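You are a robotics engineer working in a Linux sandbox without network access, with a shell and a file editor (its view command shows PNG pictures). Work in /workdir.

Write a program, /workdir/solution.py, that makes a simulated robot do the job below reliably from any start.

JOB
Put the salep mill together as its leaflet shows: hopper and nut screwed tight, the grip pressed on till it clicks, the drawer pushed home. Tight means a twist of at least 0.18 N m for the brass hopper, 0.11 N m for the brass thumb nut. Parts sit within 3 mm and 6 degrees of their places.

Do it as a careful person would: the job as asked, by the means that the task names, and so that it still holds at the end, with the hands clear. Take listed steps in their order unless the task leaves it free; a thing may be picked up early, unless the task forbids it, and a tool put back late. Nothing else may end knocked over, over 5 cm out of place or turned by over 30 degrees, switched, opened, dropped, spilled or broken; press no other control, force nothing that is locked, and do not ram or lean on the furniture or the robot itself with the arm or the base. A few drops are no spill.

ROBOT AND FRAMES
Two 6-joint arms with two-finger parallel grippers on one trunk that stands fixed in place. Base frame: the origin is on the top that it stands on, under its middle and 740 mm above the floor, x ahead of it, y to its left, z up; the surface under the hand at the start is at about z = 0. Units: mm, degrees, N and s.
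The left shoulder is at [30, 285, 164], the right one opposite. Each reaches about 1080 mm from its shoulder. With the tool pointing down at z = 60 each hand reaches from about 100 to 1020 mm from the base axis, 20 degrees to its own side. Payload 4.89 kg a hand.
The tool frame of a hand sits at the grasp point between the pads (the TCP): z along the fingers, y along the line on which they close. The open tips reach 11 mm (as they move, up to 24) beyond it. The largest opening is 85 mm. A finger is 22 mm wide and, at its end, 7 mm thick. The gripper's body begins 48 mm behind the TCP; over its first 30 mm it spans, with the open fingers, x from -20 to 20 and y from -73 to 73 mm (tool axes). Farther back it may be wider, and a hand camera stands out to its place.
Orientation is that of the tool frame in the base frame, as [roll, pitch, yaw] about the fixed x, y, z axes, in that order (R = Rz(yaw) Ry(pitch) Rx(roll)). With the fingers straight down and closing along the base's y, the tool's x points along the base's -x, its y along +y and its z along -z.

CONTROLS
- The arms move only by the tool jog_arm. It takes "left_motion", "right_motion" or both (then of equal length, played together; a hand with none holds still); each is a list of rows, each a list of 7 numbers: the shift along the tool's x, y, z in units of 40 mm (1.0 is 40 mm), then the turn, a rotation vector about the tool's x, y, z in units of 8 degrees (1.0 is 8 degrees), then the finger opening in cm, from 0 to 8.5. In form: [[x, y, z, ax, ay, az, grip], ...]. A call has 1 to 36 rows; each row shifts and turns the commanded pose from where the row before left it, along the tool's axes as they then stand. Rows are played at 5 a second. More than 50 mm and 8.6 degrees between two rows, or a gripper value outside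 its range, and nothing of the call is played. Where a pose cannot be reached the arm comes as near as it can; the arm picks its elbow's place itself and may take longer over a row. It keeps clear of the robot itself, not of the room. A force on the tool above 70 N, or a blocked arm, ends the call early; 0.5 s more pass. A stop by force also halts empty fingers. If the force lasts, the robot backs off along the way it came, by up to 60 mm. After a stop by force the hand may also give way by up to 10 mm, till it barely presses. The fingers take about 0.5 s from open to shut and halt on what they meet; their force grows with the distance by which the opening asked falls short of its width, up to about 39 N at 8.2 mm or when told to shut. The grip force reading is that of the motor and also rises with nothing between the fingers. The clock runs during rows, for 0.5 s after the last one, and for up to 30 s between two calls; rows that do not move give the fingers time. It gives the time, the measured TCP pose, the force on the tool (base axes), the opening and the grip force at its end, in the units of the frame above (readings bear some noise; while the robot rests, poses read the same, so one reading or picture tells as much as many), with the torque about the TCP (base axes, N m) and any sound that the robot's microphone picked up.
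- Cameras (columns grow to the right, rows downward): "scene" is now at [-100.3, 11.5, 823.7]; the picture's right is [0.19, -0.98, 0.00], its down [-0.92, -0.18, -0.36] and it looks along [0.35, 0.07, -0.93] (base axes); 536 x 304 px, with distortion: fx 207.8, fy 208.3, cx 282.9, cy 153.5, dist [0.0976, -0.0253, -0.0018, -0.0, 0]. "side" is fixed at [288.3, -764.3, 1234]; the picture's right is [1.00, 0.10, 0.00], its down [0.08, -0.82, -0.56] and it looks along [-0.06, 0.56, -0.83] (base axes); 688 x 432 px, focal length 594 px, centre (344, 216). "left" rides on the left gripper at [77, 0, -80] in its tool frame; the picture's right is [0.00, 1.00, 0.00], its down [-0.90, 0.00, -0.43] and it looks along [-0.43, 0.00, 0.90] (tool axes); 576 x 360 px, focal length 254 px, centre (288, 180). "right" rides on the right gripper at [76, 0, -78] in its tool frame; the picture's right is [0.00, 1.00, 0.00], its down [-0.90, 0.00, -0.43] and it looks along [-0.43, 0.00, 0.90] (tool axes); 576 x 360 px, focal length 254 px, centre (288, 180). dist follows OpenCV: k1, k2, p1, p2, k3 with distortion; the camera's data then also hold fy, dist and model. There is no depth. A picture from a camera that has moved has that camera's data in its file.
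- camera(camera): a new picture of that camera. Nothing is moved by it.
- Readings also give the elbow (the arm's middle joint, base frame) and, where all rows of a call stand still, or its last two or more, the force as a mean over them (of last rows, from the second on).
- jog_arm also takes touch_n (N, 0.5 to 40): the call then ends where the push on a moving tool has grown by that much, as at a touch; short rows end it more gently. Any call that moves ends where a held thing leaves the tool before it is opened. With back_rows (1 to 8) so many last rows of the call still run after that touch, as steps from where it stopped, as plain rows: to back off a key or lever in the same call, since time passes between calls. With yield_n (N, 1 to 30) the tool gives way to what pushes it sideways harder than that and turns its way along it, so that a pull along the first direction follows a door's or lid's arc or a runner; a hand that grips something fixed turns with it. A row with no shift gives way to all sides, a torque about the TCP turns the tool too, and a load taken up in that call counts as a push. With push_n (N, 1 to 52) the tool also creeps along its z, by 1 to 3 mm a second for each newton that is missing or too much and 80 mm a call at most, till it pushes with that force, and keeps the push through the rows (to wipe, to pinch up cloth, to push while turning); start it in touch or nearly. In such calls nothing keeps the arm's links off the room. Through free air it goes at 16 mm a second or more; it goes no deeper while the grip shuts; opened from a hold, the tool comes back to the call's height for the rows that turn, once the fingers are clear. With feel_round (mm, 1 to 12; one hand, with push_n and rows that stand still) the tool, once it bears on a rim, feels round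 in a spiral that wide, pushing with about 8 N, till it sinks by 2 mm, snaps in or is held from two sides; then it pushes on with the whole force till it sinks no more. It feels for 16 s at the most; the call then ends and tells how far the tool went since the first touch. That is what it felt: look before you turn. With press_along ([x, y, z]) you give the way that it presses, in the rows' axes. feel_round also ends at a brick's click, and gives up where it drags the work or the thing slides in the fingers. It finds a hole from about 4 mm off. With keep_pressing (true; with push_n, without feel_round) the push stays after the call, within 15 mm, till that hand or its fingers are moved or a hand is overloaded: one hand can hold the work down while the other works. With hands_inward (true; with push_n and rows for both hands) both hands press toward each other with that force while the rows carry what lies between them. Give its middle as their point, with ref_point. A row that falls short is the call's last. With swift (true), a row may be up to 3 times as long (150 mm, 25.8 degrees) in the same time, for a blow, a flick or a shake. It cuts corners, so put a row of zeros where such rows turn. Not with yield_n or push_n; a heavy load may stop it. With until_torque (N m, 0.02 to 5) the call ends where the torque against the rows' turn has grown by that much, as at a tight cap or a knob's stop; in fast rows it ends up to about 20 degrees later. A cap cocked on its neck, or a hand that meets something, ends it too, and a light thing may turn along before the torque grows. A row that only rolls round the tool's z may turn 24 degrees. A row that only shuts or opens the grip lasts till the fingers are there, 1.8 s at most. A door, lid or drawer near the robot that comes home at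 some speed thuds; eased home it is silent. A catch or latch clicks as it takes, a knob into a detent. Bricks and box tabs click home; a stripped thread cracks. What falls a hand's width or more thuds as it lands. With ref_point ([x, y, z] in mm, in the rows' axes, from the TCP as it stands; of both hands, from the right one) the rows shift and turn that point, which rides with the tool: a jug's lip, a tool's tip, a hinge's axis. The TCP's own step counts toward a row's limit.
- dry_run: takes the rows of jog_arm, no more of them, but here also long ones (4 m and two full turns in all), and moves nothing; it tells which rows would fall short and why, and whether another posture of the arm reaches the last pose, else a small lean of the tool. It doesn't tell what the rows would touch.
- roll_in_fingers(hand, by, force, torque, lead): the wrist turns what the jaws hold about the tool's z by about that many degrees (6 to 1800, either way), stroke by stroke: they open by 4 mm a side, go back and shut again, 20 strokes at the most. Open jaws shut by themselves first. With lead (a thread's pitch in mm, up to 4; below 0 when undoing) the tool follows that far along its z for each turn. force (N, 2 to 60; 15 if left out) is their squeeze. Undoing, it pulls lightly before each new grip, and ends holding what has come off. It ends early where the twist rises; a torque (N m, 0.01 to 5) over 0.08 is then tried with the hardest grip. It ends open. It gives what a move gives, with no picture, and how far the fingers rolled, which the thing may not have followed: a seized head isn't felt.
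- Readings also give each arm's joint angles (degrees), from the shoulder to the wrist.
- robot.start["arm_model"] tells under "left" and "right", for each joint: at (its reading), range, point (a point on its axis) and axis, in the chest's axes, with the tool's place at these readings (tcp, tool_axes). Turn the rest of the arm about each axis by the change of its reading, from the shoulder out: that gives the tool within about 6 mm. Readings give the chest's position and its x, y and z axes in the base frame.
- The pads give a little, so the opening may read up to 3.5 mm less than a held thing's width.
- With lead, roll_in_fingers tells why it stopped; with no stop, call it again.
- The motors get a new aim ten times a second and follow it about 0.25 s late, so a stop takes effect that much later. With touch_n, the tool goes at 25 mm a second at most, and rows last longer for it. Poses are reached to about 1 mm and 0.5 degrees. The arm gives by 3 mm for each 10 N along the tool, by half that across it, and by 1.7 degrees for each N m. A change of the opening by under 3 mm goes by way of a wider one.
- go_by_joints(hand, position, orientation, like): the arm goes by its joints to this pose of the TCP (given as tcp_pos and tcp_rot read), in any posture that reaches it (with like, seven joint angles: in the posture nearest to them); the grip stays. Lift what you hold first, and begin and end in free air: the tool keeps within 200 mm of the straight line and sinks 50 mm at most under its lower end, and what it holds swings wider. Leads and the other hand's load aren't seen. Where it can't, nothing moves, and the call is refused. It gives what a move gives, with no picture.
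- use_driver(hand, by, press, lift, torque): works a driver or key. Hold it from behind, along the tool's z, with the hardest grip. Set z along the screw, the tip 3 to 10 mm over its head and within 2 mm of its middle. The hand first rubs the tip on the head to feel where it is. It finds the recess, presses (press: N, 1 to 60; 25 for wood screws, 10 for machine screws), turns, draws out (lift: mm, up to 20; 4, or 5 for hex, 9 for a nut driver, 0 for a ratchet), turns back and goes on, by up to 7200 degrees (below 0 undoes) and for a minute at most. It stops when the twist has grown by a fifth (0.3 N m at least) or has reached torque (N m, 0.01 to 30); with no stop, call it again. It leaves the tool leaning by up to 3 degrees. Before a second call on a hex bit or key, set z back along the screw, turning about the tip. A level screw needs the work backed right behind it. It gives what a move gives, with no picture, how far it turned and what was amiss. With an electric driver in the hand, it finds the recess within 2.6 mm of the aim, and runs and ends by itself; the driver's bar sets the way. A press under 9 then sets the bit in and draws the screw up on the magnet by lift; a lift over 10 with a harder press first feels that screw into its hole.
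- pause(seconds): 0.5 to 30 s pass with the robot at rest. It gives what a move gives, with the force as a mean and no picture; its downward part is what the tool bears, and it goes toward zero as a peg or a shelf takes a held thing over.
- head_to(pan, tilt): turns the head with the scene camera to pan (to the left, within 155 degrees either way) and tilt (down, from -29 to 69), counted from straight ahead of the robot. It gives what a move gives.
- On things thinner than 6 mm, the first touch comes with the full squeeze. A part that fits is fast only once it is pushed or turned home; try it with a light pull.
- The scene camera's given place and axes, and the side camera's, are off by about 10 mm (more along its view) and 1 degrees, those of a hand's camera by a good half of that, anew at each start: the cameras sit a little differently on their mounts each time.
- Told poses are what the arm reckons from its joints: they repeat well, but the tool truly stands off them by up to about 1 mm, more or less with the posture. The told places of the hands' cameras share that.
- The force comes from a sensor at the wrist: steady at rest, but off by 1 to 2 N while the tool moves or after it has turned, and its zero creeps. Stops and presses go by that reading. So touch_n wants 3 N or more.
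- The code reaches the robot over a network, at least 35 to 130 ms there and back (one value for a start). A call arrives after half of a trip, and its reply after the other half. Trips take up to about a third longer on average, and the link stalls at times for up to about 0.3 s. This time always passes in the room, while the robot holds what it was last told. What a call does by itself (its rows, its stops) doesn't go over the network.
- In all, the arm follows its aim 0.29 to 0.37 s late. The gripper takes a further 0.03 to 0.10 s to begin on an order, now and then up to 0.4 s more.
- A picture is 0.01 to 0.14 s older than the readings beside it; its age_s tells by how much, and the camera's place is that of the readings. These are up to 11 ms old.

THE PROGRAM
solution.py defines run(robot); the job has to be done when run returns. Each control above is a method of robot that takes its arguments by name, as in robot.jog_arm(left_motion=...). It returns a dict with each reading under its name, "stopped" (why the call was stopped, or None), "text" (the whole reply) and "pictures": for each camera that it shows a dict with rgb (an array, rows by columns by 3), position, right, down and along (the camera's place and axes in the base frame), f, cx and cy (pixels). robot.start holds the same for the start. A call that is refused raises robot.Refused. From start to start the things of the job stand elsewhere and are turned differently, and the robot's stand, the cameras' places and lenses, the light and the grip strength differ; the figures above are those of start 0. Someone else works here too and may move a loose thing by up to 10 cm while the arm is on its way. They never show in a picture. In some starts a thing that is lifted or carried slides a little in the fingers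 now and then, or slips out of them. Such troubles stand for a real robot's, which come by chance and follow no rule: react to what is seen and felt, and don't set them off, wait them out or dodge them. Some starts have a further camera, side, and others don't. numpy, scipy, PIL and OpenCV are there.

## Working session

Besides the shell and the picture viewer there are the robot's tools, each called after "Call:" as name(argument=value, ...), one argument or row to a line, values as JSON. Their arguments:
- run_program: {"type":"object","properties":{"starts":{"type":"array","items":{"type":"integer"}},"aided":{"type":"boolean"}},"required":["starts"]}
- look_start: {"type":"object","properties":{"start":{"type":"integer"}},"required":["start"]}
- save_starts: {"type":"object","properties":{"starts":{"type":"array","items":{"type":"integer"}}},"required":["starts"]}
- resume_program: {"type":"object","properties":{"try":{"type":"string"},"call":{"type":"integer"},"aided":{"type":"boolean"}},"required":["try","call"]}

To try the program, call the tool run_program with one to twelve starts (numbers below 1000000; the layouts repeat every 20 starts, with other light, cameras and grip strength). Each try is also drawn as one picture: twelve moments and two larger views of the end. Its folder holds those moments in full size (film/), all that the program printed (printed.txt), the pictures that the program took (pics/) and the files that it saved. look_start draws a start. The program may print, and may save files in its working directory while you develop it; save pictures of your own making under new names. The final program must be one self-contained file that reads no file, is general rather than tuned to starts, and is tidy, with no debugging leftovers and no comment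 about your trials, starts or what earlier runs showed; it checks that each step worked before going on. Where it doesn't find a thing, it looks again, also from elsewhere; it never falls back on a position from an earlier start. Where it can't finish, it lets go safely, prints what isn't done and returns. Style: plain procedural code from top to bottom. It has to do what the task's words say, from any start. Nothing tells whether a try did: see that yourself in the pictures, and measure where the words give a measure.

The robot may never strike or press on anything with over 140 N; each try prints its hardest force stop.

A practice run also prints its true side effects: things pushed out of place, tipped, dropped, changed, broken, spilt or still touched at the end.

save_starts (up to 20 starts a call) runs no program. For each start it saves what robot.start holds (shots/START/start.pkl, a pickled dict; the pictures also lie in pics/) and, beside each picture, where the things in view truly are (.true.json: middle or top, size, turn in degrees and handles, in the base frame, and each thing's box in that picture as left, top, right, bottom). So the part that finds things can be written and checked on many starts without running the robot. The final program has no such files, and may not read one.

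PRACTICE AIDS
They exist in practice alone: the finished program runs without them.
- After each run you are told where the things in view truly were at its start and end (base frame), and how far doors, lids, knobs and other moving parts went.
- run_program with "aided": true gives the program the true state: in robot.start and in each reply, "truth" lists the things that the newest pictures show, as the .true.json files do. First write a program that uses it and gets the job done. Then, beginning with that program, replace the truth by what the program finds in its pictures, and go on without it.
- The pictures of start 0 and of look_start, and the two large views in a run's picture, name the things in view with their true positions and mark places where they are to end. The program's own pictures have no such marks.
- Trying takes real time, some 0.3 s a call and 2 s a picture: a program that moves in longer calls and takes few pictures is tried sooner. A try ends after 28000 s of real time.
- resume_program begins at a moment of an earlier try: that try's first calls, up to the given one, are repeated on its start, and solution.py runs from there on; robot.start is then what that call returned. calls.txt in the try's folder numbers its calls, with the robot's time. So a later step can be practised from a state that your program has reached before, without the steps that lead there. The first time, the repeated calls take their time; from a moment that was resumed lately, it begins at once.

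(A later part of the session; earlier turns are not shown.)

```bash
cd /workdir; cat src/c_fit.py src/d_find.py
```

```text
# ---------------------------------------------------------------- fitting outlines to the hand cameras' pictures

HANDS = ("left", "right")
NOMINAL_MOUNT = shift(77, 0, -80) @ turn(0, -25.52, 0) @ turn(0, 0, 90)
OPPONENT = np.array([[1 / 3, 1.5, 0], [1 / 3, -1.5, 1], [1 / 3, 0, -1]], np.float32)
mounts = {hand: NOMINAL_MOUNT for hand in HANDS}


def camera_pose(view):
    return view["tool"] @ mounts[view["hand"]]


def project(view, in_camera, points):
    q = apply(in_camera, points)
    return q[..., :2] / np.maximum(q[..., 2:], 1.0) * view["f"] + view["centre"]


def sample(image, uv, how=cv2.INTER_LINEAR):
    uv = uv.astype(np.float32)
    return cv2.remap(image, uv[..., 0], uv[..., 1], how, borderMode=cv2.BORDER_REPLICATE)


def in_sight(view, in_camera, points, blockers):
    """Which points lie in the picture with no arm and no blocker (thing, pose in the camera's frame) before them."""
    uv, rays, balls = project(view, in_camera, points), apply(in_camera, points), view["arms"]
    along = np.clip(unit(rays) @ balls[:, :3].T, 0, np.linalg.norm(rays, axis=1, keepdims=True))
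    missed = np.linalg.norm(along[..., None] * unit(rays)[:, None] - balls[:, :3], axis=2) > balls[:, 3]
    free = (uv > 3).all(axis=1) & (uv < 2 * view["centre"] - 3).all(axis=1) & missed.all(axis=1)
    for thing, pose in blockers:
        back = inv(pose)
        free[free] = ~hidden(thing, apply(back @ in_camera, points[free]), back[:3, 3])
    return free


def blockers_of(view, others=()):
    """The fingers, what they hold and the given (name, pose) things, as the camera sees them."""
    in_tool = [("finger", pose) for pose in pad_poses(view["opening"])] + view["held"]
    return ([(THINGS[name], inv(mounts[view["hand"]]) @ pose) for name, pose in in_tool]
            + [(THINGS[name], inv(camera_pose(view)) @ pose) for name, pose in others])


def shown_edges(view, in_camera, thing, blockers):
    shown = outline(thing, inv(in_camera)[:3, 3])
    return shown[in_sight(view, in_camera, thing["point"][shown], blockers)]


def edge_normals(view, in_camera, thing, shown):
    uv = project(view, in_camera, thing["point"][shown])
    ahead = project(view, in_camera, thing["point"][shown] + 0.01 * thing["along"][shown])
    return uv, unit((ahead - uv)[:, ::-1] * [1, -1])


def nearest_edges(view, uv, normal, reach):
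    """For each point: how many pixels off along its normal the likeliest edge is, and how plain it is (0 to 1)."""
    steps = np.arange(-reach - 1, reach + 1.01, 0.5)
    line = uv[:, None] + steps[:, None] * normal[:, None]
    across = (normal[:, ::-1] * [1, -1])[:, None]
    colours = sum(sample(view["image"], line + k * across, cv2.INTER_CUBIC) for k in (-1, 0, 1))
    slope = np.linalg.norm((colours[:, 2:] - colours[:, :-2]) / colours.mean(axis=1, keepdims=True) @ OPPONENT, axis=2)
    slope = ndimage.gaussian_filter1d(slope, 0.8, axis=1)
    before, here, after = slope[:, :-2], slope[:, 1:-1], slope[:, 2:]
    plain = ((here >= before) & (here > after)) * here ** 2 / (here ** 2 + 0.05 ** 2)
    offset = steps[2:-2] + 0.25 * (before - after) / np.minimum(before - 2 * here + after, -1e-9)
    best = np.arange(len(uv)), (plain * np.sqrt(here) * np.exp(-2 * (steps[2:-2] / reach) ** 2)).argmax(axis=1)
    return np.where(plain[best] > 0, offset[best], 0), plain[best]


def met(offset, plain):
    return plain * np.exp(-(offset / 0.9) ** 2)


def align(sights, spread, reaches):
    """Find the numbers x, expected within +-spread, that lay outlines on the pictures' edges.

    A sight is (thing, view, blockers, place); place(x) is the thing's pose in the camera's frame.
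    Returns x and, for each sight, the share of its outline that met an edge and its number of points.
    """
    x, stiffness = np.zeros(len(spread)), 4 / np.square(spread)
    shown, result = [None] * len(sights), np.zeros((len(sights), 2))
    for k, reach in enumerate(reaches):
        rows = []
        for i, (thing, view, blockers, place) in enumerate(sights):
            pose = place(x)
            if k in (0, len(reaches) // 2):
                shown[i] = shown_edges(view, pose, thing, blockers)
            if len(shown[i]) < 5:
                result[i] = 0
                continue
            uv, normal = edge_normals(view, pose, thing, shown[i])
            offset, plain = nearest_edges(view, uv, normal, reach)
            slopes = [((project(view, place(x + step), thing["point"][shown[i]]) - uv) * normal).sum(axis=1) * 1e3
                      for step in 1e-3 * np.eye(len(x))]
            rows.append(np.column_stack(slopes + [offset, plain]))
            result[i] = met(offset, plain).mean(), len(plain)
        if not rows:
            break
        rows = np.vstack(rows)
        slopes, offset, plain = rows[:, :-2], rows[:, -2], rows[:, -1]
        step = np.zeros(len(x))
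        for _ in range(5):
            weight = plain / (1 + ((offset - slopes @ step) / max(0.4, reach / 4)) ** 2)
            step = np.linalg.solve(slopes.T @ (slopes * weight[:, None]) + np.diag(stiffness),
                                   slopes.T @ (weight * offset) - stiffness * x)
        x = x + step
    return x, result


def fit(name, pose, views, spread, reaches=(6, 4, 3, 2, 2), others=()):
    """Refine a thing's pose (spread: of its shift and turn, base axes). Returns it and how well it fits."""
    thing = THINGS[name]
    sights = [(thing, view, blockers_of(view, others),
               lambda x, back=inv(camera_pose(view)): back @ nudged(pose, x, thing["middle"])) for view in views]
    x, result = align(sights, spread, reaches)
    return nudged(pose, x, thing["middle"]), result[:, 0] @ result[:, 1] / (result[:, 1].sum() + 5)


def fit_mount(hand, box, views):
    """Refine how the camera sits on the hand, from the box seen from several sides. Returns the box and its fits."""
    old = mounts[hand]

    def mount(x):
        return old @ shift(*x[:3]) @ turn(*x[3:6])

    sights = [(THINGS["box"], view, blockers_of(view),
               lambda x, tool=view["tool"]: inv(tool @ mount(x)) @ nudged(box, x[6:])) for view in views]
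    x, result = align(sights, [3, 3, 5, 0.5, 0.5, 0.5, 10, 10, 0.01, 0.01, 0.01, 5], (10, 8, 6, 4, 3, 2, 2, 2))
    mounts[hand] = mount(x)
    return nudged(box, x[6:]), result[:, 0]


# ---------------------------------------------------------------- finding things in the pictures

DIRECTIONS = 12
SHADES = {  # ranges of brightness, warmth and redness, against the white of the table
    WALNUT: [(-2.0, -0.6), (0.12, 0.8), (0.035, 0.3)], WOOD: [(-1.4, 0.1), (0.38, 0.82), (-0.06, 0.06)],
    BRASS: [(-2.0, 1.0), (0.8, 4.0), (-1.0, -0.02)], STEEL: [(-1.4, -0.2), (-0.2, 0.42), (-0.06, 0.05)],
    IRON: [(-4.0, -0.75), (-0.3, 0.18), (-0.1, 0.06)], PALE: [(-0.8, 1.0), (-0.12, 0.16), (-0.05, 0.04)]}


def clues(view, shrink=1):
    """Two stacks of maps: how plainly an edge of each direction passes by, and how much a pixel is of each stuff."""
    if shrink not in view["clues"]:
        small = cv2.resize(view["image"], None, fx=1 / shrink, fy=1 / shrink, interpolation=cv2.INTER_AREA)
        tones = np.log(cv2.GaussianBlur(small, (0, 0), 0.9 if shrink == 1 else 0.6))
        du, dv = (cv2.Sobel(tones @ OPPONENT, -1, k, 1 - k) / 8 for k in (1, 0))
        uu, uv, vv = ((a * b).sum(axis=2) for a, b in ((du, du), (du, dv), (dv, dv)))
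        power, angle = np.hypot(uu - vv, 2 * uv), np.arctan2(2 * uv, uu - vv)
        plain = power / (power + 0.02 ** 2) * (power / (cv2.dilate(power, np.ones((3, 3))) + 1e-9))
        edges = [cv2.GaussianBlur(cv2.dilate(plain * np.exp(3.5 * (np.cos(angle - 2 * np.pi * k / DIRECTIONS) - 1)),
                                             np.ones((3, 3))), (0, 0), 1.0) for k in range(DIRECTIONS)]
        pixels = tones[::3, ::3].reshape(-1, 3)
        tones -= np.median(pixels[pixels[:, 2] >= np.percentile(pixels[:, 2], 85)], axis=0)
        tones = tones @ np.array([[0, 1, 0.64], [1, 0, -1], [0, -1, 0.36]], np.float32)
        stuffs = [np.clip(np.minimum(tones - low, high - tones) / [0.4, 0.14, 0.04] + 0.5, 0, 1).prod(axis=2)
                  for low, high in (np.transpose(SHADES[stuff]) for stuff in sorted(SHADES))]
        view["clues"][shrink] = (np.array([e - cv2.blur(e, (25, 25)) for e in edges], np.float16),
                                 np.array(stuffs, np.float16))
    return view["clues"][shrink]


def open_blocks(view):
    """Which blocks of 8 x 8 pixels the fingers and what they hold leave free."""
    if "open" not in view:
        v, u = np.mgrid[4:view["image"].shape[0]:8, 4:view["image"].shape[1]:8]
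        far = 400 * np.c_[(np.c_[u.ravel(), v.ravel()] - 0.5 - view["centre"]) / view["f"], np.ones(u.size)]
        free = in_sight(view, np.eye(4), far, blockers_of(view)).reshape(u.shape)
        view["open"] = ndimage.binary_erosion(free, border_value=1)
    return view["open"]


def read_maps(view, maps, layers, points):
    """What the maps hold where points (camera's frame) show, and whether they do."""
    rows, columns = view["image"].shape[:2]
    u, v = ((points[..., k] / np.maximum(points[..., 2], 1) * view["f"] + float(view["centre"][k] + 0.5)).astype(np.int32)
            for k in (0, 1))
    shown = (u >= 0) & (u < columns) & (v >= 0) & (v < rows)
    u, v, shrink = u * shown, v * shown, rows // maps.shape[1]
    shown &= open_blocks(view)[v >> 3, u >> 3]
    return maps[layers, v // shrink, u // shrink].astype(np.float32) * shown, shown


def thinned(items, count):
    return items[np.linspace(0, len(items) - 1, count).astype(int)]


@functools.lru_cache(maxsize=None)
def sketch(name, direction):
    """The numbers of a few edge points and skin points that show from a direction."""
    thing, eye = THINGS[name], THINGS[name]["middle"] + 350 * unit(direction)
    skin = np.random.default_rng(0).permutation(len(thing["skin"]))[:120]
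    return thinned(outline(thing, eye), 64), thinned(skin[~hidden(thing, thing["skin"][skin], eye)], 24)


def best_views(views, points, others, count=4):
    """The views that show most of some points, and from nearest by."""
    worth = [in_sight(view, inv(camera_pose(view)), points, blockers_of(view, others)).mean()
             / (300 + np.linalg.norm(camera_pose(view)[:3, 3] - points[0])) for view in views]
    return [views[k] for k in np.argsort(worth)[::-1][:count] if worth[k] > 0]


def likeness(name, stances, spots, views, others):
    """How much the pictures look like the thing, for each stance (rows) shifted to each of some near spots."""
    thing, sums = THINGS[name], np.zeros((4, len(stances), len(spots)))
    middles = spots + apply(stances[0], thing["middle"])
    for view in best_views(views, thinned(spots, 20) + apply(stances[0], thinned(thing["skin"], 20)), others):
        back = inv(camera_pose(view))
        free = in_sight(view, back, middles, blockers_of(view, others)) | (thing["radius"] > 100)
        if not free.any():
            continue
        poses = back @ shift(*spots.mean(axis=0)) @ stances
        ways = np.rint(4 * unit(inv(poses)[:, :3, 3] - thing["middle"])).astype(int)
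        lines, dots = map(np.array, zip(*[sketch(name, tuple(way)) for way in ways]))
        point, along, skin = (p @ poses[:, :3, :3].transpose(0, 2, 1)
                              for p in (thing["point"][lines], thing["along"][lines], thing["skin"][dots]))
        normal = np.cross(point + poses[:, None, :3, 3], along)
        layer = np.rint(np.arctan2(normal[..., 1], normal[..., 0]) / np.pi * DIRECTIONS).astype(np.int32) % DIRECTIONS
        moved = poses[:, None, None, :3, 3] + ((spots[free] - spots.mean(axis=0)) @ back[:3, :3].T)[:, None]
        pixel = np.linalg.norm(apply(poses[0], thing["middle"])) / view["f"]
        maps = clues(view, int(np.clip(round((2.4 if thing["radius"] > 100 else 1.6) / pixel), 1, 4)))
        for k, (layers, p) in enumerate(((layer, point), (thing["stuff"][dots].astype(np.int32) - 1, skin))):
            found = read_maps(view, maps[k], layers[:, None], p[:, None].astype(np.float32) + moved.astype(np.float32))
            sums[2 * k:2 * k + 2, :, free] += np.mean(found, axis=3)
    return sums[0] / (sums[1] + 0.3) * (0.25 + sums[2] / (sums[3] + 0.1))


def likely_spots(name, height, views, others, near, pitch):
    """The spots of the table round which the pictures show the thing's main colour at a height over the ground."""
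    thing, spots = THINGS[name], np.moveaxis(np.mgrid[-100:720:pitch, -620:680:pitch, 0:1][..., 0], 0, -1).astype(float)
    stuff = int(np.bincount(thing["stuff"][thing["skin"][:, 2] > 0.6 * thing["middle"][2]]).argmax())
    wanted = np.ones(spots.shape[:2], bool) if near is None else np.linalg.norm(spots[..., :2] - near[0][:2], axis=-1) < near[1]
    points, likely = spots[wanted], np.zeros(wanted.shape)
    points[:, 2] = height + ground(points) * (name in PARTS)
    share, shown = np.swapaxes([read_maps(view, clues(view)[1], stuff - 1, apply(inv(camera_pose(view)), points))
                                for view in views], 0, 1)
    tinted = share.max(axis=0) > 0.4
    for k, view in enumerate(views):
        shown[k, tinted] *= in_sight(view, inv(camera_pose(view)), points[tinted], blockers_of(view, others))
    likely[wanted] = ((share - 0.42) * shown).sum(axis=0)
    return spots[wanted & (ndimage.maximum_filter(likely, 1 + 2 * int(np.ceil(0.22 * min(thing["radius"], 110) / pitch))) > 0.05)]


def guesses(name, lean, views, others, near=None):
    """The few likeliest (likeness, pose) of a thing in a given lean, by a sweep over the table or near a point."""
    stances = np.array(stances_of(name, lean))
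    spots = likely_spots(name, apply(stances[0], THINGS[name]["middle"])[2] + 4, views, others, near, 4 if name in PARTS else 6)
    if name in PARTS:
        spots = np.unique(np.vstack([spots + np.outer(ground(spots + (x, y, 0)), UP) for x, y in arc(20, 0, 300, 6)]), axis=0)
    tiles = (spots[:, :2] // 90) @ [1, 100]
    found = []
    for tile in np.unique(tiles):
        here = spots[tiles == tile]
        scores = likeness(name, stances, here, views, others)
        for _ in range(3):
            stance, spot = np.unravel_index(scores.argmax(), scores.shape)
            found.append((scores[stance, spot], shift(*here[spot]) @ stances[stance]))
            alike = np.abs(stances[:, :3, :3] - stances[stance, :3, :3]).max(axis=(1, 2)) < 0.6
            scores[np.ix_(alike, np.linalg.norm(here - here[spot], axis=1) < 18)] = -1
    return likeliest([guess for guess in found if not overlaps(name, guess[1], others)], 5)


def likeliest(found, count):
    found = sorted(found, key=lambda guess: -guess[0])
    return [guess for guess in found[:count] if guess[0] > 0.7 * found[0][0] > 0]


def stances_of(name, lean):
    """The thing resting on the table with its middle over the origin, in a given lean and each likely heading."""
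    thing, leaning = THINGS[name], turn(*lean)
    if name == "box":
        yaws = heading(world.get(name, np.eye(4))[:, 0]) + np.arange(-42, 48, 6)
    elif name not in PARTS:
        yaws = range(-30, 31, 3)
    else:
        yaws = [0] if name in ROUND and abs(leaning[2, 2]) > 0.99 else range(0, 360, 10)
    stance = shift(*-apply(leaning, thing["middle"])[:2], -apply(leaning, thing["point"])[:, 2].min()) @ leaning
    return [turn(z=yaw) @ stance for yaw in yaws]


def colour_match(name, pose, views, others):
    """How well the thing's visible skin has its colours in the pictures, each of its stuffs counting alike."""
    thing, stuffs = THINGS[name], np.unique(THINGS[name]["stuff"])
    rng, sums = np.random.default_rng(0), np.zeros((len(stuffs), 2))
    for view, (k, stuff) in itertools.product(views, enumerate(stuffs)):
        in_camera = inv(camera_pose(view)) @ pose
        dots = rng.permutation(thing["skin"][thing["stuff"] == stuff])[:100]
        dots = dots[in_sight(view, in_camera, dots, blockers_of(view, others) + [(thing, in_camera)])]
        sums[k] += np.sum(read_maps(view, clues(view)[1], int(stuff) - 1, apply(in_camera, dots)), axis=1)
    weights = np.minimum(sums[:, 1], 10)
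    return weights @ (sums[:, 0] / (sums[:, 1] + 1)) / (weights.sum() + 0.1)


# ---------------------------------------------------------------- where things are

world = {}      # name -> where each loose thing was last seen
lost = {}       # name -> the point round which to look for a thing that is not where it was
seen = {}       # name -> the latest views that showed a thing where it now is
mill = {}       # name -> pose in the box's frame of each part that is fitted; these then belong to the box's shape
BOARDS = ("left board", "right board")
UPRIGHT, OVERTURNED = [(0, 0, 0)], [(0, 90, 0), (180, 0, 0)]
FALLEN = dict(drawer=OVERTURNED + [(-90, 0, 0)], spindle=[(0, 96.5, 0)], ring=[(90, 0, 0), (180, 0, 0)],
              hopper=OVERTURNED, cover=[(180, 0, 0), (0, 148, 0)], crank=[(95, 0, 0), (-95, 0, 0), (0, 169, 0)],
              nut=[(0, 90, 0), (0, 141, 0)], grip=OVERTURNED)
ASKEW = {name: [(0, 180, 0)] + [(x, y, 0) for lean in range(30, 180, 30)
                                for x, y in arc(lean, 90, 405, 8 if name in ("drawer", "crank") else 1)] for name in PARTS}
FLIPS = [(0, 0, 0), (180, 0, 0), (0, 180, 0), (0, 0, 180)]
FLOORS = [("left board", (135, 100), 10.0), ("right board", (135, 100), 10.0), ("box", 69.6, 21.6), ("box", 52.5, 70.0)]
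FLAT, LEANING = [4, 4, 0.05, 0.05, 0.05, 8], [4, 4, 4, 8, 8, 8]
CHANCE = 0.2                            # the match that any cluttered spot gives
STILL, FOUND, SURE = 0.27, 0.38, 0.5    # the least match for a thing where it is expected, elsewhere, and beyond doubt


def around(*but):
    return [(name, pose) for name, pose in world.items() if name not in but]


def ground(points, but=None):
    """The height of the table, a board or the box under each point."""
    heights = np.zeros(np.shape(points)[:-1])
    for name, half, height in FLOORS:
        if name in world and name != but:
            heights = np.where((np.abs(apply(inv(world[name]), points)[..., :2]) < half).all(axis=-1), height, heights)
    return heights


def resting(name, pose):
    """The pose set down on the ground, and level if it is nearly so."""
    middle = THINGS[name]["middle"]
    if tilt(pose) < 30:
        pose = shift(*apply(pose, middle)) @ turn(z=heading(pose[:, 0])) @ shift(*-middle)
    floor = ground(apply(pose, middle)) if name in PARTS else 0.0
    return shift(z=floor - apply(pose, THINGS[name]["point"])[:, 2].min()) @ pose


def tipped(name, pose):
    """The pose leant over till its middle is as low as the ground under it allows."""
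    middle = THINGS[name]["middle"]
    points = apply(pose, THINGS[name]["point"])
    x, y, _ = np.radians(points - apply(pose, middle)).T
    lift, roll, pitch = linprog([1, 0, 0], -np.c_[np.ones(len(x)), y, -x], points[:, 2] - ground(points),
                                bounds=[(None, None), (-20, 20), (-20, 20)]).x
    return nudged(pose, np.array([0, 0, lift, roll, pitch, 0]), middle)


def sunken(name, pose):
    """By how much more than a fit's usual error the thing would reach into the ground."""
    points = apply(pose, THINGS[name]["point"])
    return max(0.0, np.percentile(ground(points) - points[:, 2], 97) - 2)


def overlaps(name, pose, others):
    """Whether the thing would stand within one of the others."""
    points = apply(pose, thinned(THINGS[name]["skin"], 80))
    for other, place in others:
        local, middle, half = apply(inv(place), points), THINGS[other]["middle"], np.ptp(THINGS[other]["skin"], axis=0) / 2
        within, from_axis = (np.abs(local - middle) < half).all(axis=1), np.hypot(*local.T[:2])
        if other == "box":
            within &= (from_axis < 29) | (points[:, 2] < ground(points) - 3)
        elif other == "leaflet":
            within &= local[:, 2] < 1.73 * (local[:, 0] + 92)
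        if other not in BOARDS and (within & ((other not in ROUND) | (from_axis < half[1]))).mean() > 0.15:
            return True
    return False


def match(name, pose, views, others):
    """How well a pose agrees with the pictures, from 0 to 1; of a part's edges, those of the worst direction count."""
    thing, sums = THINGS[name], np.array([0.0, 2.0])
    sharpness, leeway = (4, 1.0) if name in PARTS else (0, 1.7)
    for view in views:
        in_camera = inv(camera_pose(view)) @ pose
        shown = shown_edges(view, in_camera, thing, blockers_of(view, others))
        if len(shown) >= 5:
            uv, normal = edge_normals(view, in_camera, thing, shown)
            offset, plain = nearest_edges(view, uv, normal, 2)
            weights = (normal @ arc(1, 0, 165, DIRECTIONS).T) ** sharpness
            sums += len(shown) * np.array([(met(offset / leeway, plain) @ weights / (weights.sum(axis=0) + 2)).min(), 1])
    return sums[0] / sums[1] * (0.5 + 0.5 * min(1.0, colour_match(name, pose, views, others) / 0.6))


def best_turn(name, pose, views, others, angles):
    """The thing turned about its own z axis to whichever of the angles matches best."""
    return max((pose @ turn(z=angle) for angle in angles), key=lambda turned: match(name, turned, views, others))


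def by_lugs(pose, views, others):
    """The ring turned to where the pictures show the two sides and the end of its lugs."""
    height, votes = np.full(180, 9.6 if pose[2, 2] > 0 else 3.9), np.zeros(180)
    dots = np.array([np.c_[arc(r, 0, 358, 180), height] for r in (21, 22, 23, 25.5)])
    for view in views:
        in_camera = inv(camera_pose(view)) @ pose
        shown = ndimage.minimum_filter1d(in_sight(view, in_camera, dots[0], blockers_of(view, others + [("ring", pose)])), 3, mode="wrap")
        tones = np.log(np.maximum(sample(view["image"], project(view, in_camera, dots), cv2.INTER_CUBIC), 12)) @ OPPONENT
        side = shown * np.linalg.norm((np.roll(tones, 1, axis=1) - np.roll(tones, -1, axis=1))[:3].mean(axis=0), axis=1)
        end = ndimage.uniform_filter1d(np.linalg.norm(tones[2] - tones[3], axis=1), 9, mode="wrap")
        votes += np.cbrt(np.roll(side, 6) * np.roll(side, -6) * end)
    votes = ndimage.gaussian_filter1d(votes[:90] + votes[90:], 1, mode="wrap")
    return pose @ turn(z=2 * np.argmax(votes * (1 + 0.3 * (np.abs(wrap(np.arange(90), 90)) < 4))))


def credit(found):
    """The worth of a (pose, match); a thing is taken to have fallen over only if that is plainly likelier."""
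    return found[1] - 0.06 * (tilt(found[0]) > 30)


def best_of(found):
    return max(found, key=credit, default=(np.eye(4), 0.0))


def right_way(name, pose, views, others):
    """Of the poses that give a part much the same outline, the one for which the pictures show most edges."""
    thing, halfway, twins = THINGS[name], shift(z=THINGS[name]["middle"][2]), []
    for flip in FLIPS[:4 if name == "drawer" else 2 if tilt(pose) > 30 else 1]:
        twin = pose @ halfway @ turn(*flip) @ inv(halfway)
        if name == "ring":
            twin = by_lugs(twin, views, others) if abs(twin[2, 2]) > 0.9 else best_turn(name, twin, views, others, range(0, 180, 10))
        twin = fit(name, twin, views, FLAT, (3, 2, 2), others)[0]
        edges = sum(len(outline(thing, (inv(twin) @ camera_pose(view))[:3, 3])) for view in views)
        twins.append((edges * (credit((twin, match(name, twin, views, others))) - CHANCE), twin))
    return max(twins, key=lambda one: one[0])[1]


def refine(name, guess, views, earlier=()):
    """Fit a guess as resting flat and, where it may be propped up, as leaning. Returns pose and match."""
    thing, others = THINGS[name], around(name)
    views = best_views(views, apply(guess, thinned(thing["skin"], 30)), others)
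    if not views:
        return guess, 0.0
    distance = min(np.linalg.norm(camera_pose(view)[:3, 3] - apply(guess, thing["middle"])) for view in views)
    reaches = (8, 6, 4, 3, 2, 2) if distance < 260 or thing["radius"] > 100 else (5, 4, 3, 2, 2)
    points, flat = apply(guess, thing["point"]), resting(name, guess)
    pose, score = fit(name, flat, views, FLAT, reaches, others)
    if name in PARTS and (np.ptp(ground(1.25 * points - 0.25 * points.mean(axis=0))) > 0 or max(tilt(guess), *apart(guess, flat)) > 1):
        leanings = [fit(name, fit(name, start, views, LEANING, reaches, others)[0], views, LEANING, reaches[1:], others)
                    for start in (guess, tipped(name, guess), tipped(name, pose))]
        leaning, better = max(leanings, key=lambda found: found[1] - sunken(name, found[0]) / 50)
        if better - sunken(name, leaning) / 50 > score + 0.03:
            pose = leaning
    if name in PARTS:
        pose = right_way(name, pose, views + list(earlier), others)
    pose = fit(name, pose, views, FLAT, (3, 2, 2), others)[0]
    return pose, match(name, pose, views, others)


def locate(name, views, near=None, leans=UPRIGHT):
    """Search the pictures for a thing, all over or near a (point, radius). Returns its likeliest pose and match."""
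    found = likeliest([guess for lean in leans for guess in guesses(name, lean, views, around(name), near)], 10)
    return best_of([refine(name, guess, views) for _, guess in found])
```

```bash
cd /workdir; cat src/e_arm.py src/f_move.py src/j_run.py
```

```text
# ---------------------------------------------------------------- the arms and the room that they need

DOWN = np.diag([-1.0, 1.0, -1.0, 1.0])
SIDE, OTHER = dict(left=1, right=-1), dict(left="right", right="left")
UPPER_ARM, FOREARM, WRIST_OFFSET, WRIST, TOOL = 425.0, 392.0, 134.0, 100.0, 242.0
TALLEST_PART = 116.0
SLACK = 10.0                            # how much wider than a thing the fingers open
MARGIN = np.array([0, 0, 0, 14.0])      # how much farther the robot keeps from itself
CAMERA_POST = np.array([(0, 0, z, 47 if z < 70 else 28) for z in range(0, 600, 22)] + [(42, 0, 72, 27)], float)


def shoulder(hand, swing=0.0):
    return shift(60, 420 * SIDE[hand], 164) @ turn(z=swing)


def pose_at(hand, posture):
    """The tool's pose in a posture: the arm's swing, the wrist's place in the arm's plane and its three angles."""
    swing, out, up, pitch, roll, spin = posture
    return (shoulder(hand, swing) @ shift(out, -SIDE[hand] * WRIST_OFFSET, up) @ turn(y=pitch) @ shift(WRIST)
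            @ turn(x=roll) @ turn(z=spin) @ shift(z=-TOOL) @ DOWN)


def posture_at(hand, pose):
    wrist = apply(inv(shoulder(hand)) @ pose, (0, 0, -TOOL))
    swing = heading(wrist) + SIDE[hand] * np.degrees(np.arcsin(min(1.0, WRIST_OFFSET / np.hypot(*wrist[:2]))))
    axes = turn(z=-swing) @ pose @ DOWN
    pitch, roll, spin = heading(axes[[2, 0], 2]), -np.degrees(np.arcsin(axes[1, 2].clip(-1, 1))), heading(axes[1, [1, 0]])
    out, _, up = apply(turn(z=-swing), wrist) - apply(turn(y=pitch), (WRIST, 0, 0))
    return np.array([swing, out, up, pitch, roll, spin])


def parking(hand):
    return pose_at(hand, (5 * SIDE[hand], 260, 440, 0, 35 * SIDE[hand], 0))


def arm_links(hand, pose):
    """The arm from its foot to its flange, each link as a row of balls (x, y, z, radius)."""
    swing, out, up, pitch = posture_at(hand, pose)[:4]
    span = np.hypot(out, up)
    rise = np.arctan2(up, out) + np.arccos(np.clip((UPPER_ARM ** 2 + span ** 2 - FOREARM ** 2) / (2 * UPPER_ARM * span), -1, 1))
    elbow, wrist = UPPER_ARM * np.array([np.cos(rise), 0, np.sin(rise)]), np.array([out, 0, up])
    inward = np.array([0, -SIDE[hand], 0])
    back, flange = apply(inv(shoulder(hand, swing)) @ pose, [(0, 0, -TOOL - 15), (0, 0, -150)])
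    links = [(-150 * UP, 0 * UP, 70), (0 * UP, 160 * inward, 62), (138 * inward, elbow + 138 * inward, 55),
             (elbow + 150 * inward, elbow, 60), (elbow, wrist, 46), (wrist - 15 * inward, wrist + WRIST_OFFSET * inward, 46),
             (wrist + WRIST_OFFSET * inward, back, 46), (back, flange, 43)]
    return [np.c_[apply(shoulder(hand, swing), np.linspace(a, b, count)), np.full(count, radius)]
            for a, b, radius in links for count in [2 + int(np.linalg.norm(b - a) / 35)]]


def hand_boxes(opening, closing=0.0):
    """Half of the hand as boxes (low and high corner): finger tip, finger, knuckle, palm, body, camera and plug."""
    half, inner, tip, end = opening / 2, (opening - closing) / 2, tip_reach(opening), tip_reach(max(opening - closing, 0))
    return np.array([[(-11, inner, tip - 8), (11, half + 7.5, end)], [(-11, inner, tip - 44), (11, half + 13.5, tip - 7)],
                     [(-20, inner, tip - 60), (20, half + 32, tip - 43)], [(-20, -20, -103), (20, 64 + 0.13 * opening, -48)],
                     [(-38, -20, -150), (38, 38, -95)], [(36, -15, -125), (100, 15, -80)], [(-56, -17, -120), (-31, 17, -82)]])


def hand_corners(opening):
    boxes, ends = hand_boxes(opening), np.array(list(itertools.product((0, 1), repeat=3)))
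    corners = boxes[:, ends, range(3)].reshape(-1, 3)
    return np.vstack([corners, corners * [1, -1, 1]])


def box_gaps(boxes, points):
    """How far each point is from the nearest of some boxes or of their mirror images in y."""
    points = np.c_[points[:, 0], np.abs(points[:, 1]), points[:, 2]][:, None]
    beyond = np.maximum(np.maximum(boxes[:, 0] - points, points - boxes[:, 1]), 0)
    return np.sqrt(np.square(beyond).sum(axis=2).min(axis=1))


def ball_gap(these, those):
    return (cdist(these[:, :3], those[:, :3]) - these[:, 3:] - those[:, 3]).min()


def cloud(things):
    """Points all over some (name, pose) things, without the boards' faces."""
    points = [apply(pose, THINGS[name]["skin"][THINGS[name]["skin"][:, 2] > (12 if name in BOARDS else -1)]) for name, pose in things]
    return np.vstack(points + [[(0, 0, 0)]])


def surroundings(hand, *groups, other_pose=None):
    """What a hand must keep clear of: things, those that it shuts on, and as balls the post, the wall and the other arm."""
    other_pose = parking(OTHER[hand]) if other_pose is None else other_pose
    corners = apply(other_pose, hand_corners(30))
    wall = world["leaflet"][0, 3] + 95 if "leaflet" in world else 630
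    balls = [CAMERA_POST, [(wall + 1e5, 0, 0, 1e5)], np.c_[corners, np.full(len(corners), 12)]]
    return [cKDTree(cloud(group)) for group in groups], np.vstack(balls + [link + MARGIN for link in arm_links(OTHER[hand], other_pose)])


def strain(hand, pose, opening, room):
    """How awkward and cramped a pose is; infinite where it is out of reach or the arm would touch something."""
    swing, out, up, pitch, roll, spin = posture_at(hand, pose)
    corners = apply(pose, hand_corners(opening))
    if (out < 20 or not 160 < np.hypot(out, up) < 790 or max(abs(pitch), abs(roll)) > 64 or abs(spin) > 168
            or abs(swing) > 130 or (corners[:, 2] - ground(corners)).min() < 1.4):
        return np.inf
    (trees, balls), links, boxes, back = room, arm_links(hand, pose), hand_boxes(opening), inv(pose)
    arm, body = np.vstack(links[1:]), np.vstack([balls, np.vstack(links[:5]) + MARGIN])
    gaps = [ball_gap(arm, balls) / 3 - 3, ball_gap(np.vstack(links[5:]), np.vstack(links[:3])) / 3 - 3,
            (box_gaps(boxes, apply(back, body[:, :3])) - body[:, 3]).min() / 3 - 2]
    for tree, fingers in zip(trees, (hand_boxes(opening, SLACK), boxes)):
        points = apply(back, tree.data)
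        points = points[(np.abs(points - (20, 0, -60)) < 105).all(axis=1)]
        reach = tree.query(arm[:, :3], distance_upper_bound=100)[0] - arm[:, 3]
        gaps.append(min(box_gaps(fingers, points).min(initial=25), reach.min() - 2))
    if min(gaps) < 0.6:
        return np.inf
    return np.sum(4 / np.minimum(gaps, 25)) + (pitch / 50) ** 2 + (roll / 50) ** 2 + (spin / 170) ** 2 + (out / 650) ** 4


def raised(pose, opening, load=()):
    """The pose, lifted till the hand and its (name, pose) load pass over all that may stand on the table."""
    points = apply(pose, np.vstack([hand_corners(opening), thinned(cloud(load), 400)]))
    tops = [apply(place, THINGS[name]["point"])[:, 2].max() for name, place in around("leaflet")]
    skyline = np.full(len(points), max(tops + [TALLEST_PART]))
    if "leaflet" in world:
        x, y, _ = apply(inv(world["leaflet"]), points).T
        skyline = np.maximum(skyline, np.clip(1.73 * (x + 103), 0, 270) * (np.abs(y) < 240))
    return shift(z=max(0.0, (skyline + 15 - points[:, 2]).max())) @ pose


# ---------------------------------------------------------------- moving the hands

link = {}       # the robot, its latest readings and the number of clicks that it has heard
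aims = {}       # hand -> the pose that it was last told to take
jaws = {}       # hand -> the opening that it was last told to take
held = {}       # hand -> (name, pose in the tool's frame, width) of what it holds
balked = []     # (hand, pose) of the places that did not serve; others are preferred to them


class Setback(Exception):
    """A step went otherwise than planned."""


def call(control, **arguments):
    """Use a control of the robot; returns why it stopped early, or None."""
    link["readings"] = getattr(link["robot"], control)(**arguments)
    link["clicks"] += len(re.findall("^heard.*(?:snap|click)", link["readings"]["text"], re.MULTILINE))
    return link["readings"]["stopped"]


def tool_pose(hand):
    pose = shift(*link["readings"][hand + "_tcp_pos"])
    pose[:3, :3] = Rotation.from_euler("xyz", link["readings"][hand + "_tcp_rot"], degrees=True).as_matrix()
    return pose


def opening_of(hand):
    return link["readings"][hand + "_opening"]


def twist_on(hand):
    return link["readings"][hand + "_wrist_torque"][2]


def load_of(hand):
    return [held[hand][:2]] if hand in held else []


def rows_between(start, goal, opening, pace):
    """Rows of jog_arm for a straight move, at most pace mm each."""
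    way, twist = goal[:3, 3] - start[:3, 3], rotvec(inv(start) @ goal)
    count = max(1, int(np.ceil(max(np.linalg.norm(way) / pace, np.linalg.norm(twist) / 8.4))))
    return [[*((start @ turn(*twist * k / count))[:3, :3].T @ way / count / 40).tolist(),
             *(twist / count / 8).tolist(), float(opening) / 10] for k in range(count)]


def still_rows(hand, count):
    return [[0, 0, 0, 0, 0, 0, float(jaws[hand]) / 10]] * count


def move(hand, *goals, pace=12.0, rest=1, **options):
    """Go straight through the given poses, minding the load; returns why the hand stopped short, or None."""
    way, stopped = (aims[hand],) + goals, None
    rows = [row for start, goal in zip(way, goals) for row in rows_between(start, goal, jaws[hand], pace)] + still_rows(hand, rest)
    while rows and not stopped:
        stopped, rows = call("jog_arm", **{hand + "_motion": rows[:36]}, **options), rows[36:]
    off, (distance, angle) = inv(way[-1]) @ tool_pose(hand), apart(way[-1], tool_pose(hand))
    if stopped or distance > 2.5 or angle > 1.5:
        aims[hand] = tool_pose(hand)
    else:
        aims[hand] = way[-1] @ shift(*0.4 * off[:3, 3]) @ turn(*0.4 * rotvec(off))
    if hand in held and opening_of(hand) < max(0.5 * held[hand][2] - 3, 1):
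        name, in_hand, _ = held.pop(hand)
        lost[name] = apply(tool_pose(hand) @ in_hand, (0, 0, 0)) * (1, 1, 0)
        balked.append((hand, aims[hand]))
        raise Setback(f"the {name} slipped out of the fingers")
    return stopped


def reach(hand, *goals, **options):
    """Move, and make sure that the hand has arrived."""
    stopped = move(hand, *goals, **options)
    if not stopped and max(apart(tool_pose(hand), goals[-1])) > 2.5:
        stopped = move(hand, goals[-1], **options)
    if max(apart(tool_pose(hand), goals[-1])) > 3:
        balked.append((hand, goals[-1]))
        raise Setback(f"the {hand} hand " + ("met something on its way" if stopped else "can't reach its place"))


def settle(hand, goal, point=(0, 0, 0)):
    """Bring a point of the tool (its own frame) sideways to where it is at the goal, through the joints' play."""
    for within in (0.25, 0.3, 0.35, 0.45):
        miss = apply(tool_pose(hand), point) - apply(goal, point)
        if np.linalg.norm(miss[:2]) < within:
            return
        aims[hand] = shift(*0.3 * np.clip(miss, -1, 1)) @ aims[hand]
        move(hand, goal)


def set_jaws(hand, opening):
    jaws[hand] = min(opening, 85)
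    move(hand, rest=3)


def rise(hand):
    """Go straight up till nothing on the table is in the way."""
    above = raised(aims[hand], opening_of(hand), load_of(hand))
    if above[2, 3] > aims[hand][2, 3] + 3:
        move(hand, above, pace=20, rest=0)


def travel(hand, goal, opening=None, alone=True):
    """Go over everything to above a pose, by the arm's own swing and reach; the other hand makes way first."""
    if alone:
        park(OTHER[hand])
    rise(hand)
    if opening is not None and hand not in held:
        jaws[hand] = min(opening, 85)
    width = min(opening_of(hand), jaws[hand] or 85)
    start, end = posture_at(hand, aims[hand]), posture_at(hand, raised(goal, width, load_of(hand)))
    coarse = [pose_at(hand, posture) for posture in np.linspace(start, end, 9)]
    count = 1 + int(8 * np.max([np.divide(apart(*pair), (36, 8)) for pair in zip(coarse, coarse[1:])]))
    way = [raised(pose_at(hand, posture), width, load_of(hand)) for posture in np.linspace(start, end, count + 1)[1:]]
    reach(hand, *way, pace=40)


def park(hand):
    if max(apart(aims[hand], parking(hand))) > 10:
        travel(hand, parking(hand), alone=False)


# ---------------------------------------------------------------- the job

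STEPS = [("find the parts", take_stock), ("slide the drawer in", slide_drawer_in), ("push the drawer home", push_drawer_home),
         ("stand the spindle in the box", insert, "spindle"), ("seat the ring burr", insert, "ring"),
         ("set the hopper on", insert, "hopper"), ("screw the hopper tight", tighten_hopper),
         ("put the cover on", insert, "cover"), ("put the crank on", insert, "crank"), ("set the nut on", insert, "nut"),
         ("screw the nut tight", tighten_nut), ("press the grip on", press_grip_on),
         ("see that the drawer is still home", push_drawer_home)]
TRIES, PATIENCE = 30, 2000      # the most tries and seconds for one step


def clear_hands(keep_load=False):
    """Get both hands up; where both are at the mill, the upper one leaves first."""
    upper, lower = sorted(HANDS, key=lambda hand: -aims[hand][2, 3])
    for hand in (upper, lower):
        if hand in held:
            rise(hand)
        else:
            let_go(hand)
        park(upper)
    search("box")
    for hand in [] if keep_load else list(held):
        put_down(hand)


def attempt(robot, step, *arguments):
    """Do a step, afresh after each setback, now and then with a new grip or a new look; returns whether it got done."""
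    with_load, deadline = 0, link["readings"]["time_s"] + PATIENCE
    for count in range(TRIES):
        try:
            if count:
                clear_hands(keep_load=with_load < 3)
            step(*arguments)
            balked.clear()
            return True
        except (Setback, robot.Refused) as trouble:
            print(f"Setback: {trouble}.")
            with_load = with_load % 3 + 1 if held else 0
            if link["readings"]["time_s"] > deadline:
                break
            doubted = ("box",) * (count % 2) + PARTS * (count % 8 == 7) if step is not take_stock else ()
            lost.update({name: apply(world[name], THINGS[name]["middle"]) for name in doubted if name in world})
    return False


def run(robot):
    link.update(robot=robot, readings=robot.start, clicks=0)
    for hand in HANDS:
        aims[hand], jaws[hand] = tool_pose(hand), min(opening_of(hand), 85)
        move(hand, shift(z=max(0, 340 - aims[hand][2, 3])) @ aims[hand], pace=30, rest=0)
    left = list(STEPS)
    while left and attempt(robot, *left[0][1:]):
        left.pop(0)
    attempt(robot, clear_hands)
    for hand in HANDS:
        attempt(robot, park, hand)
    print("Not done: " + "; ".join(step[0] for step in left) + "." if left else "The mill is put together.")
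```

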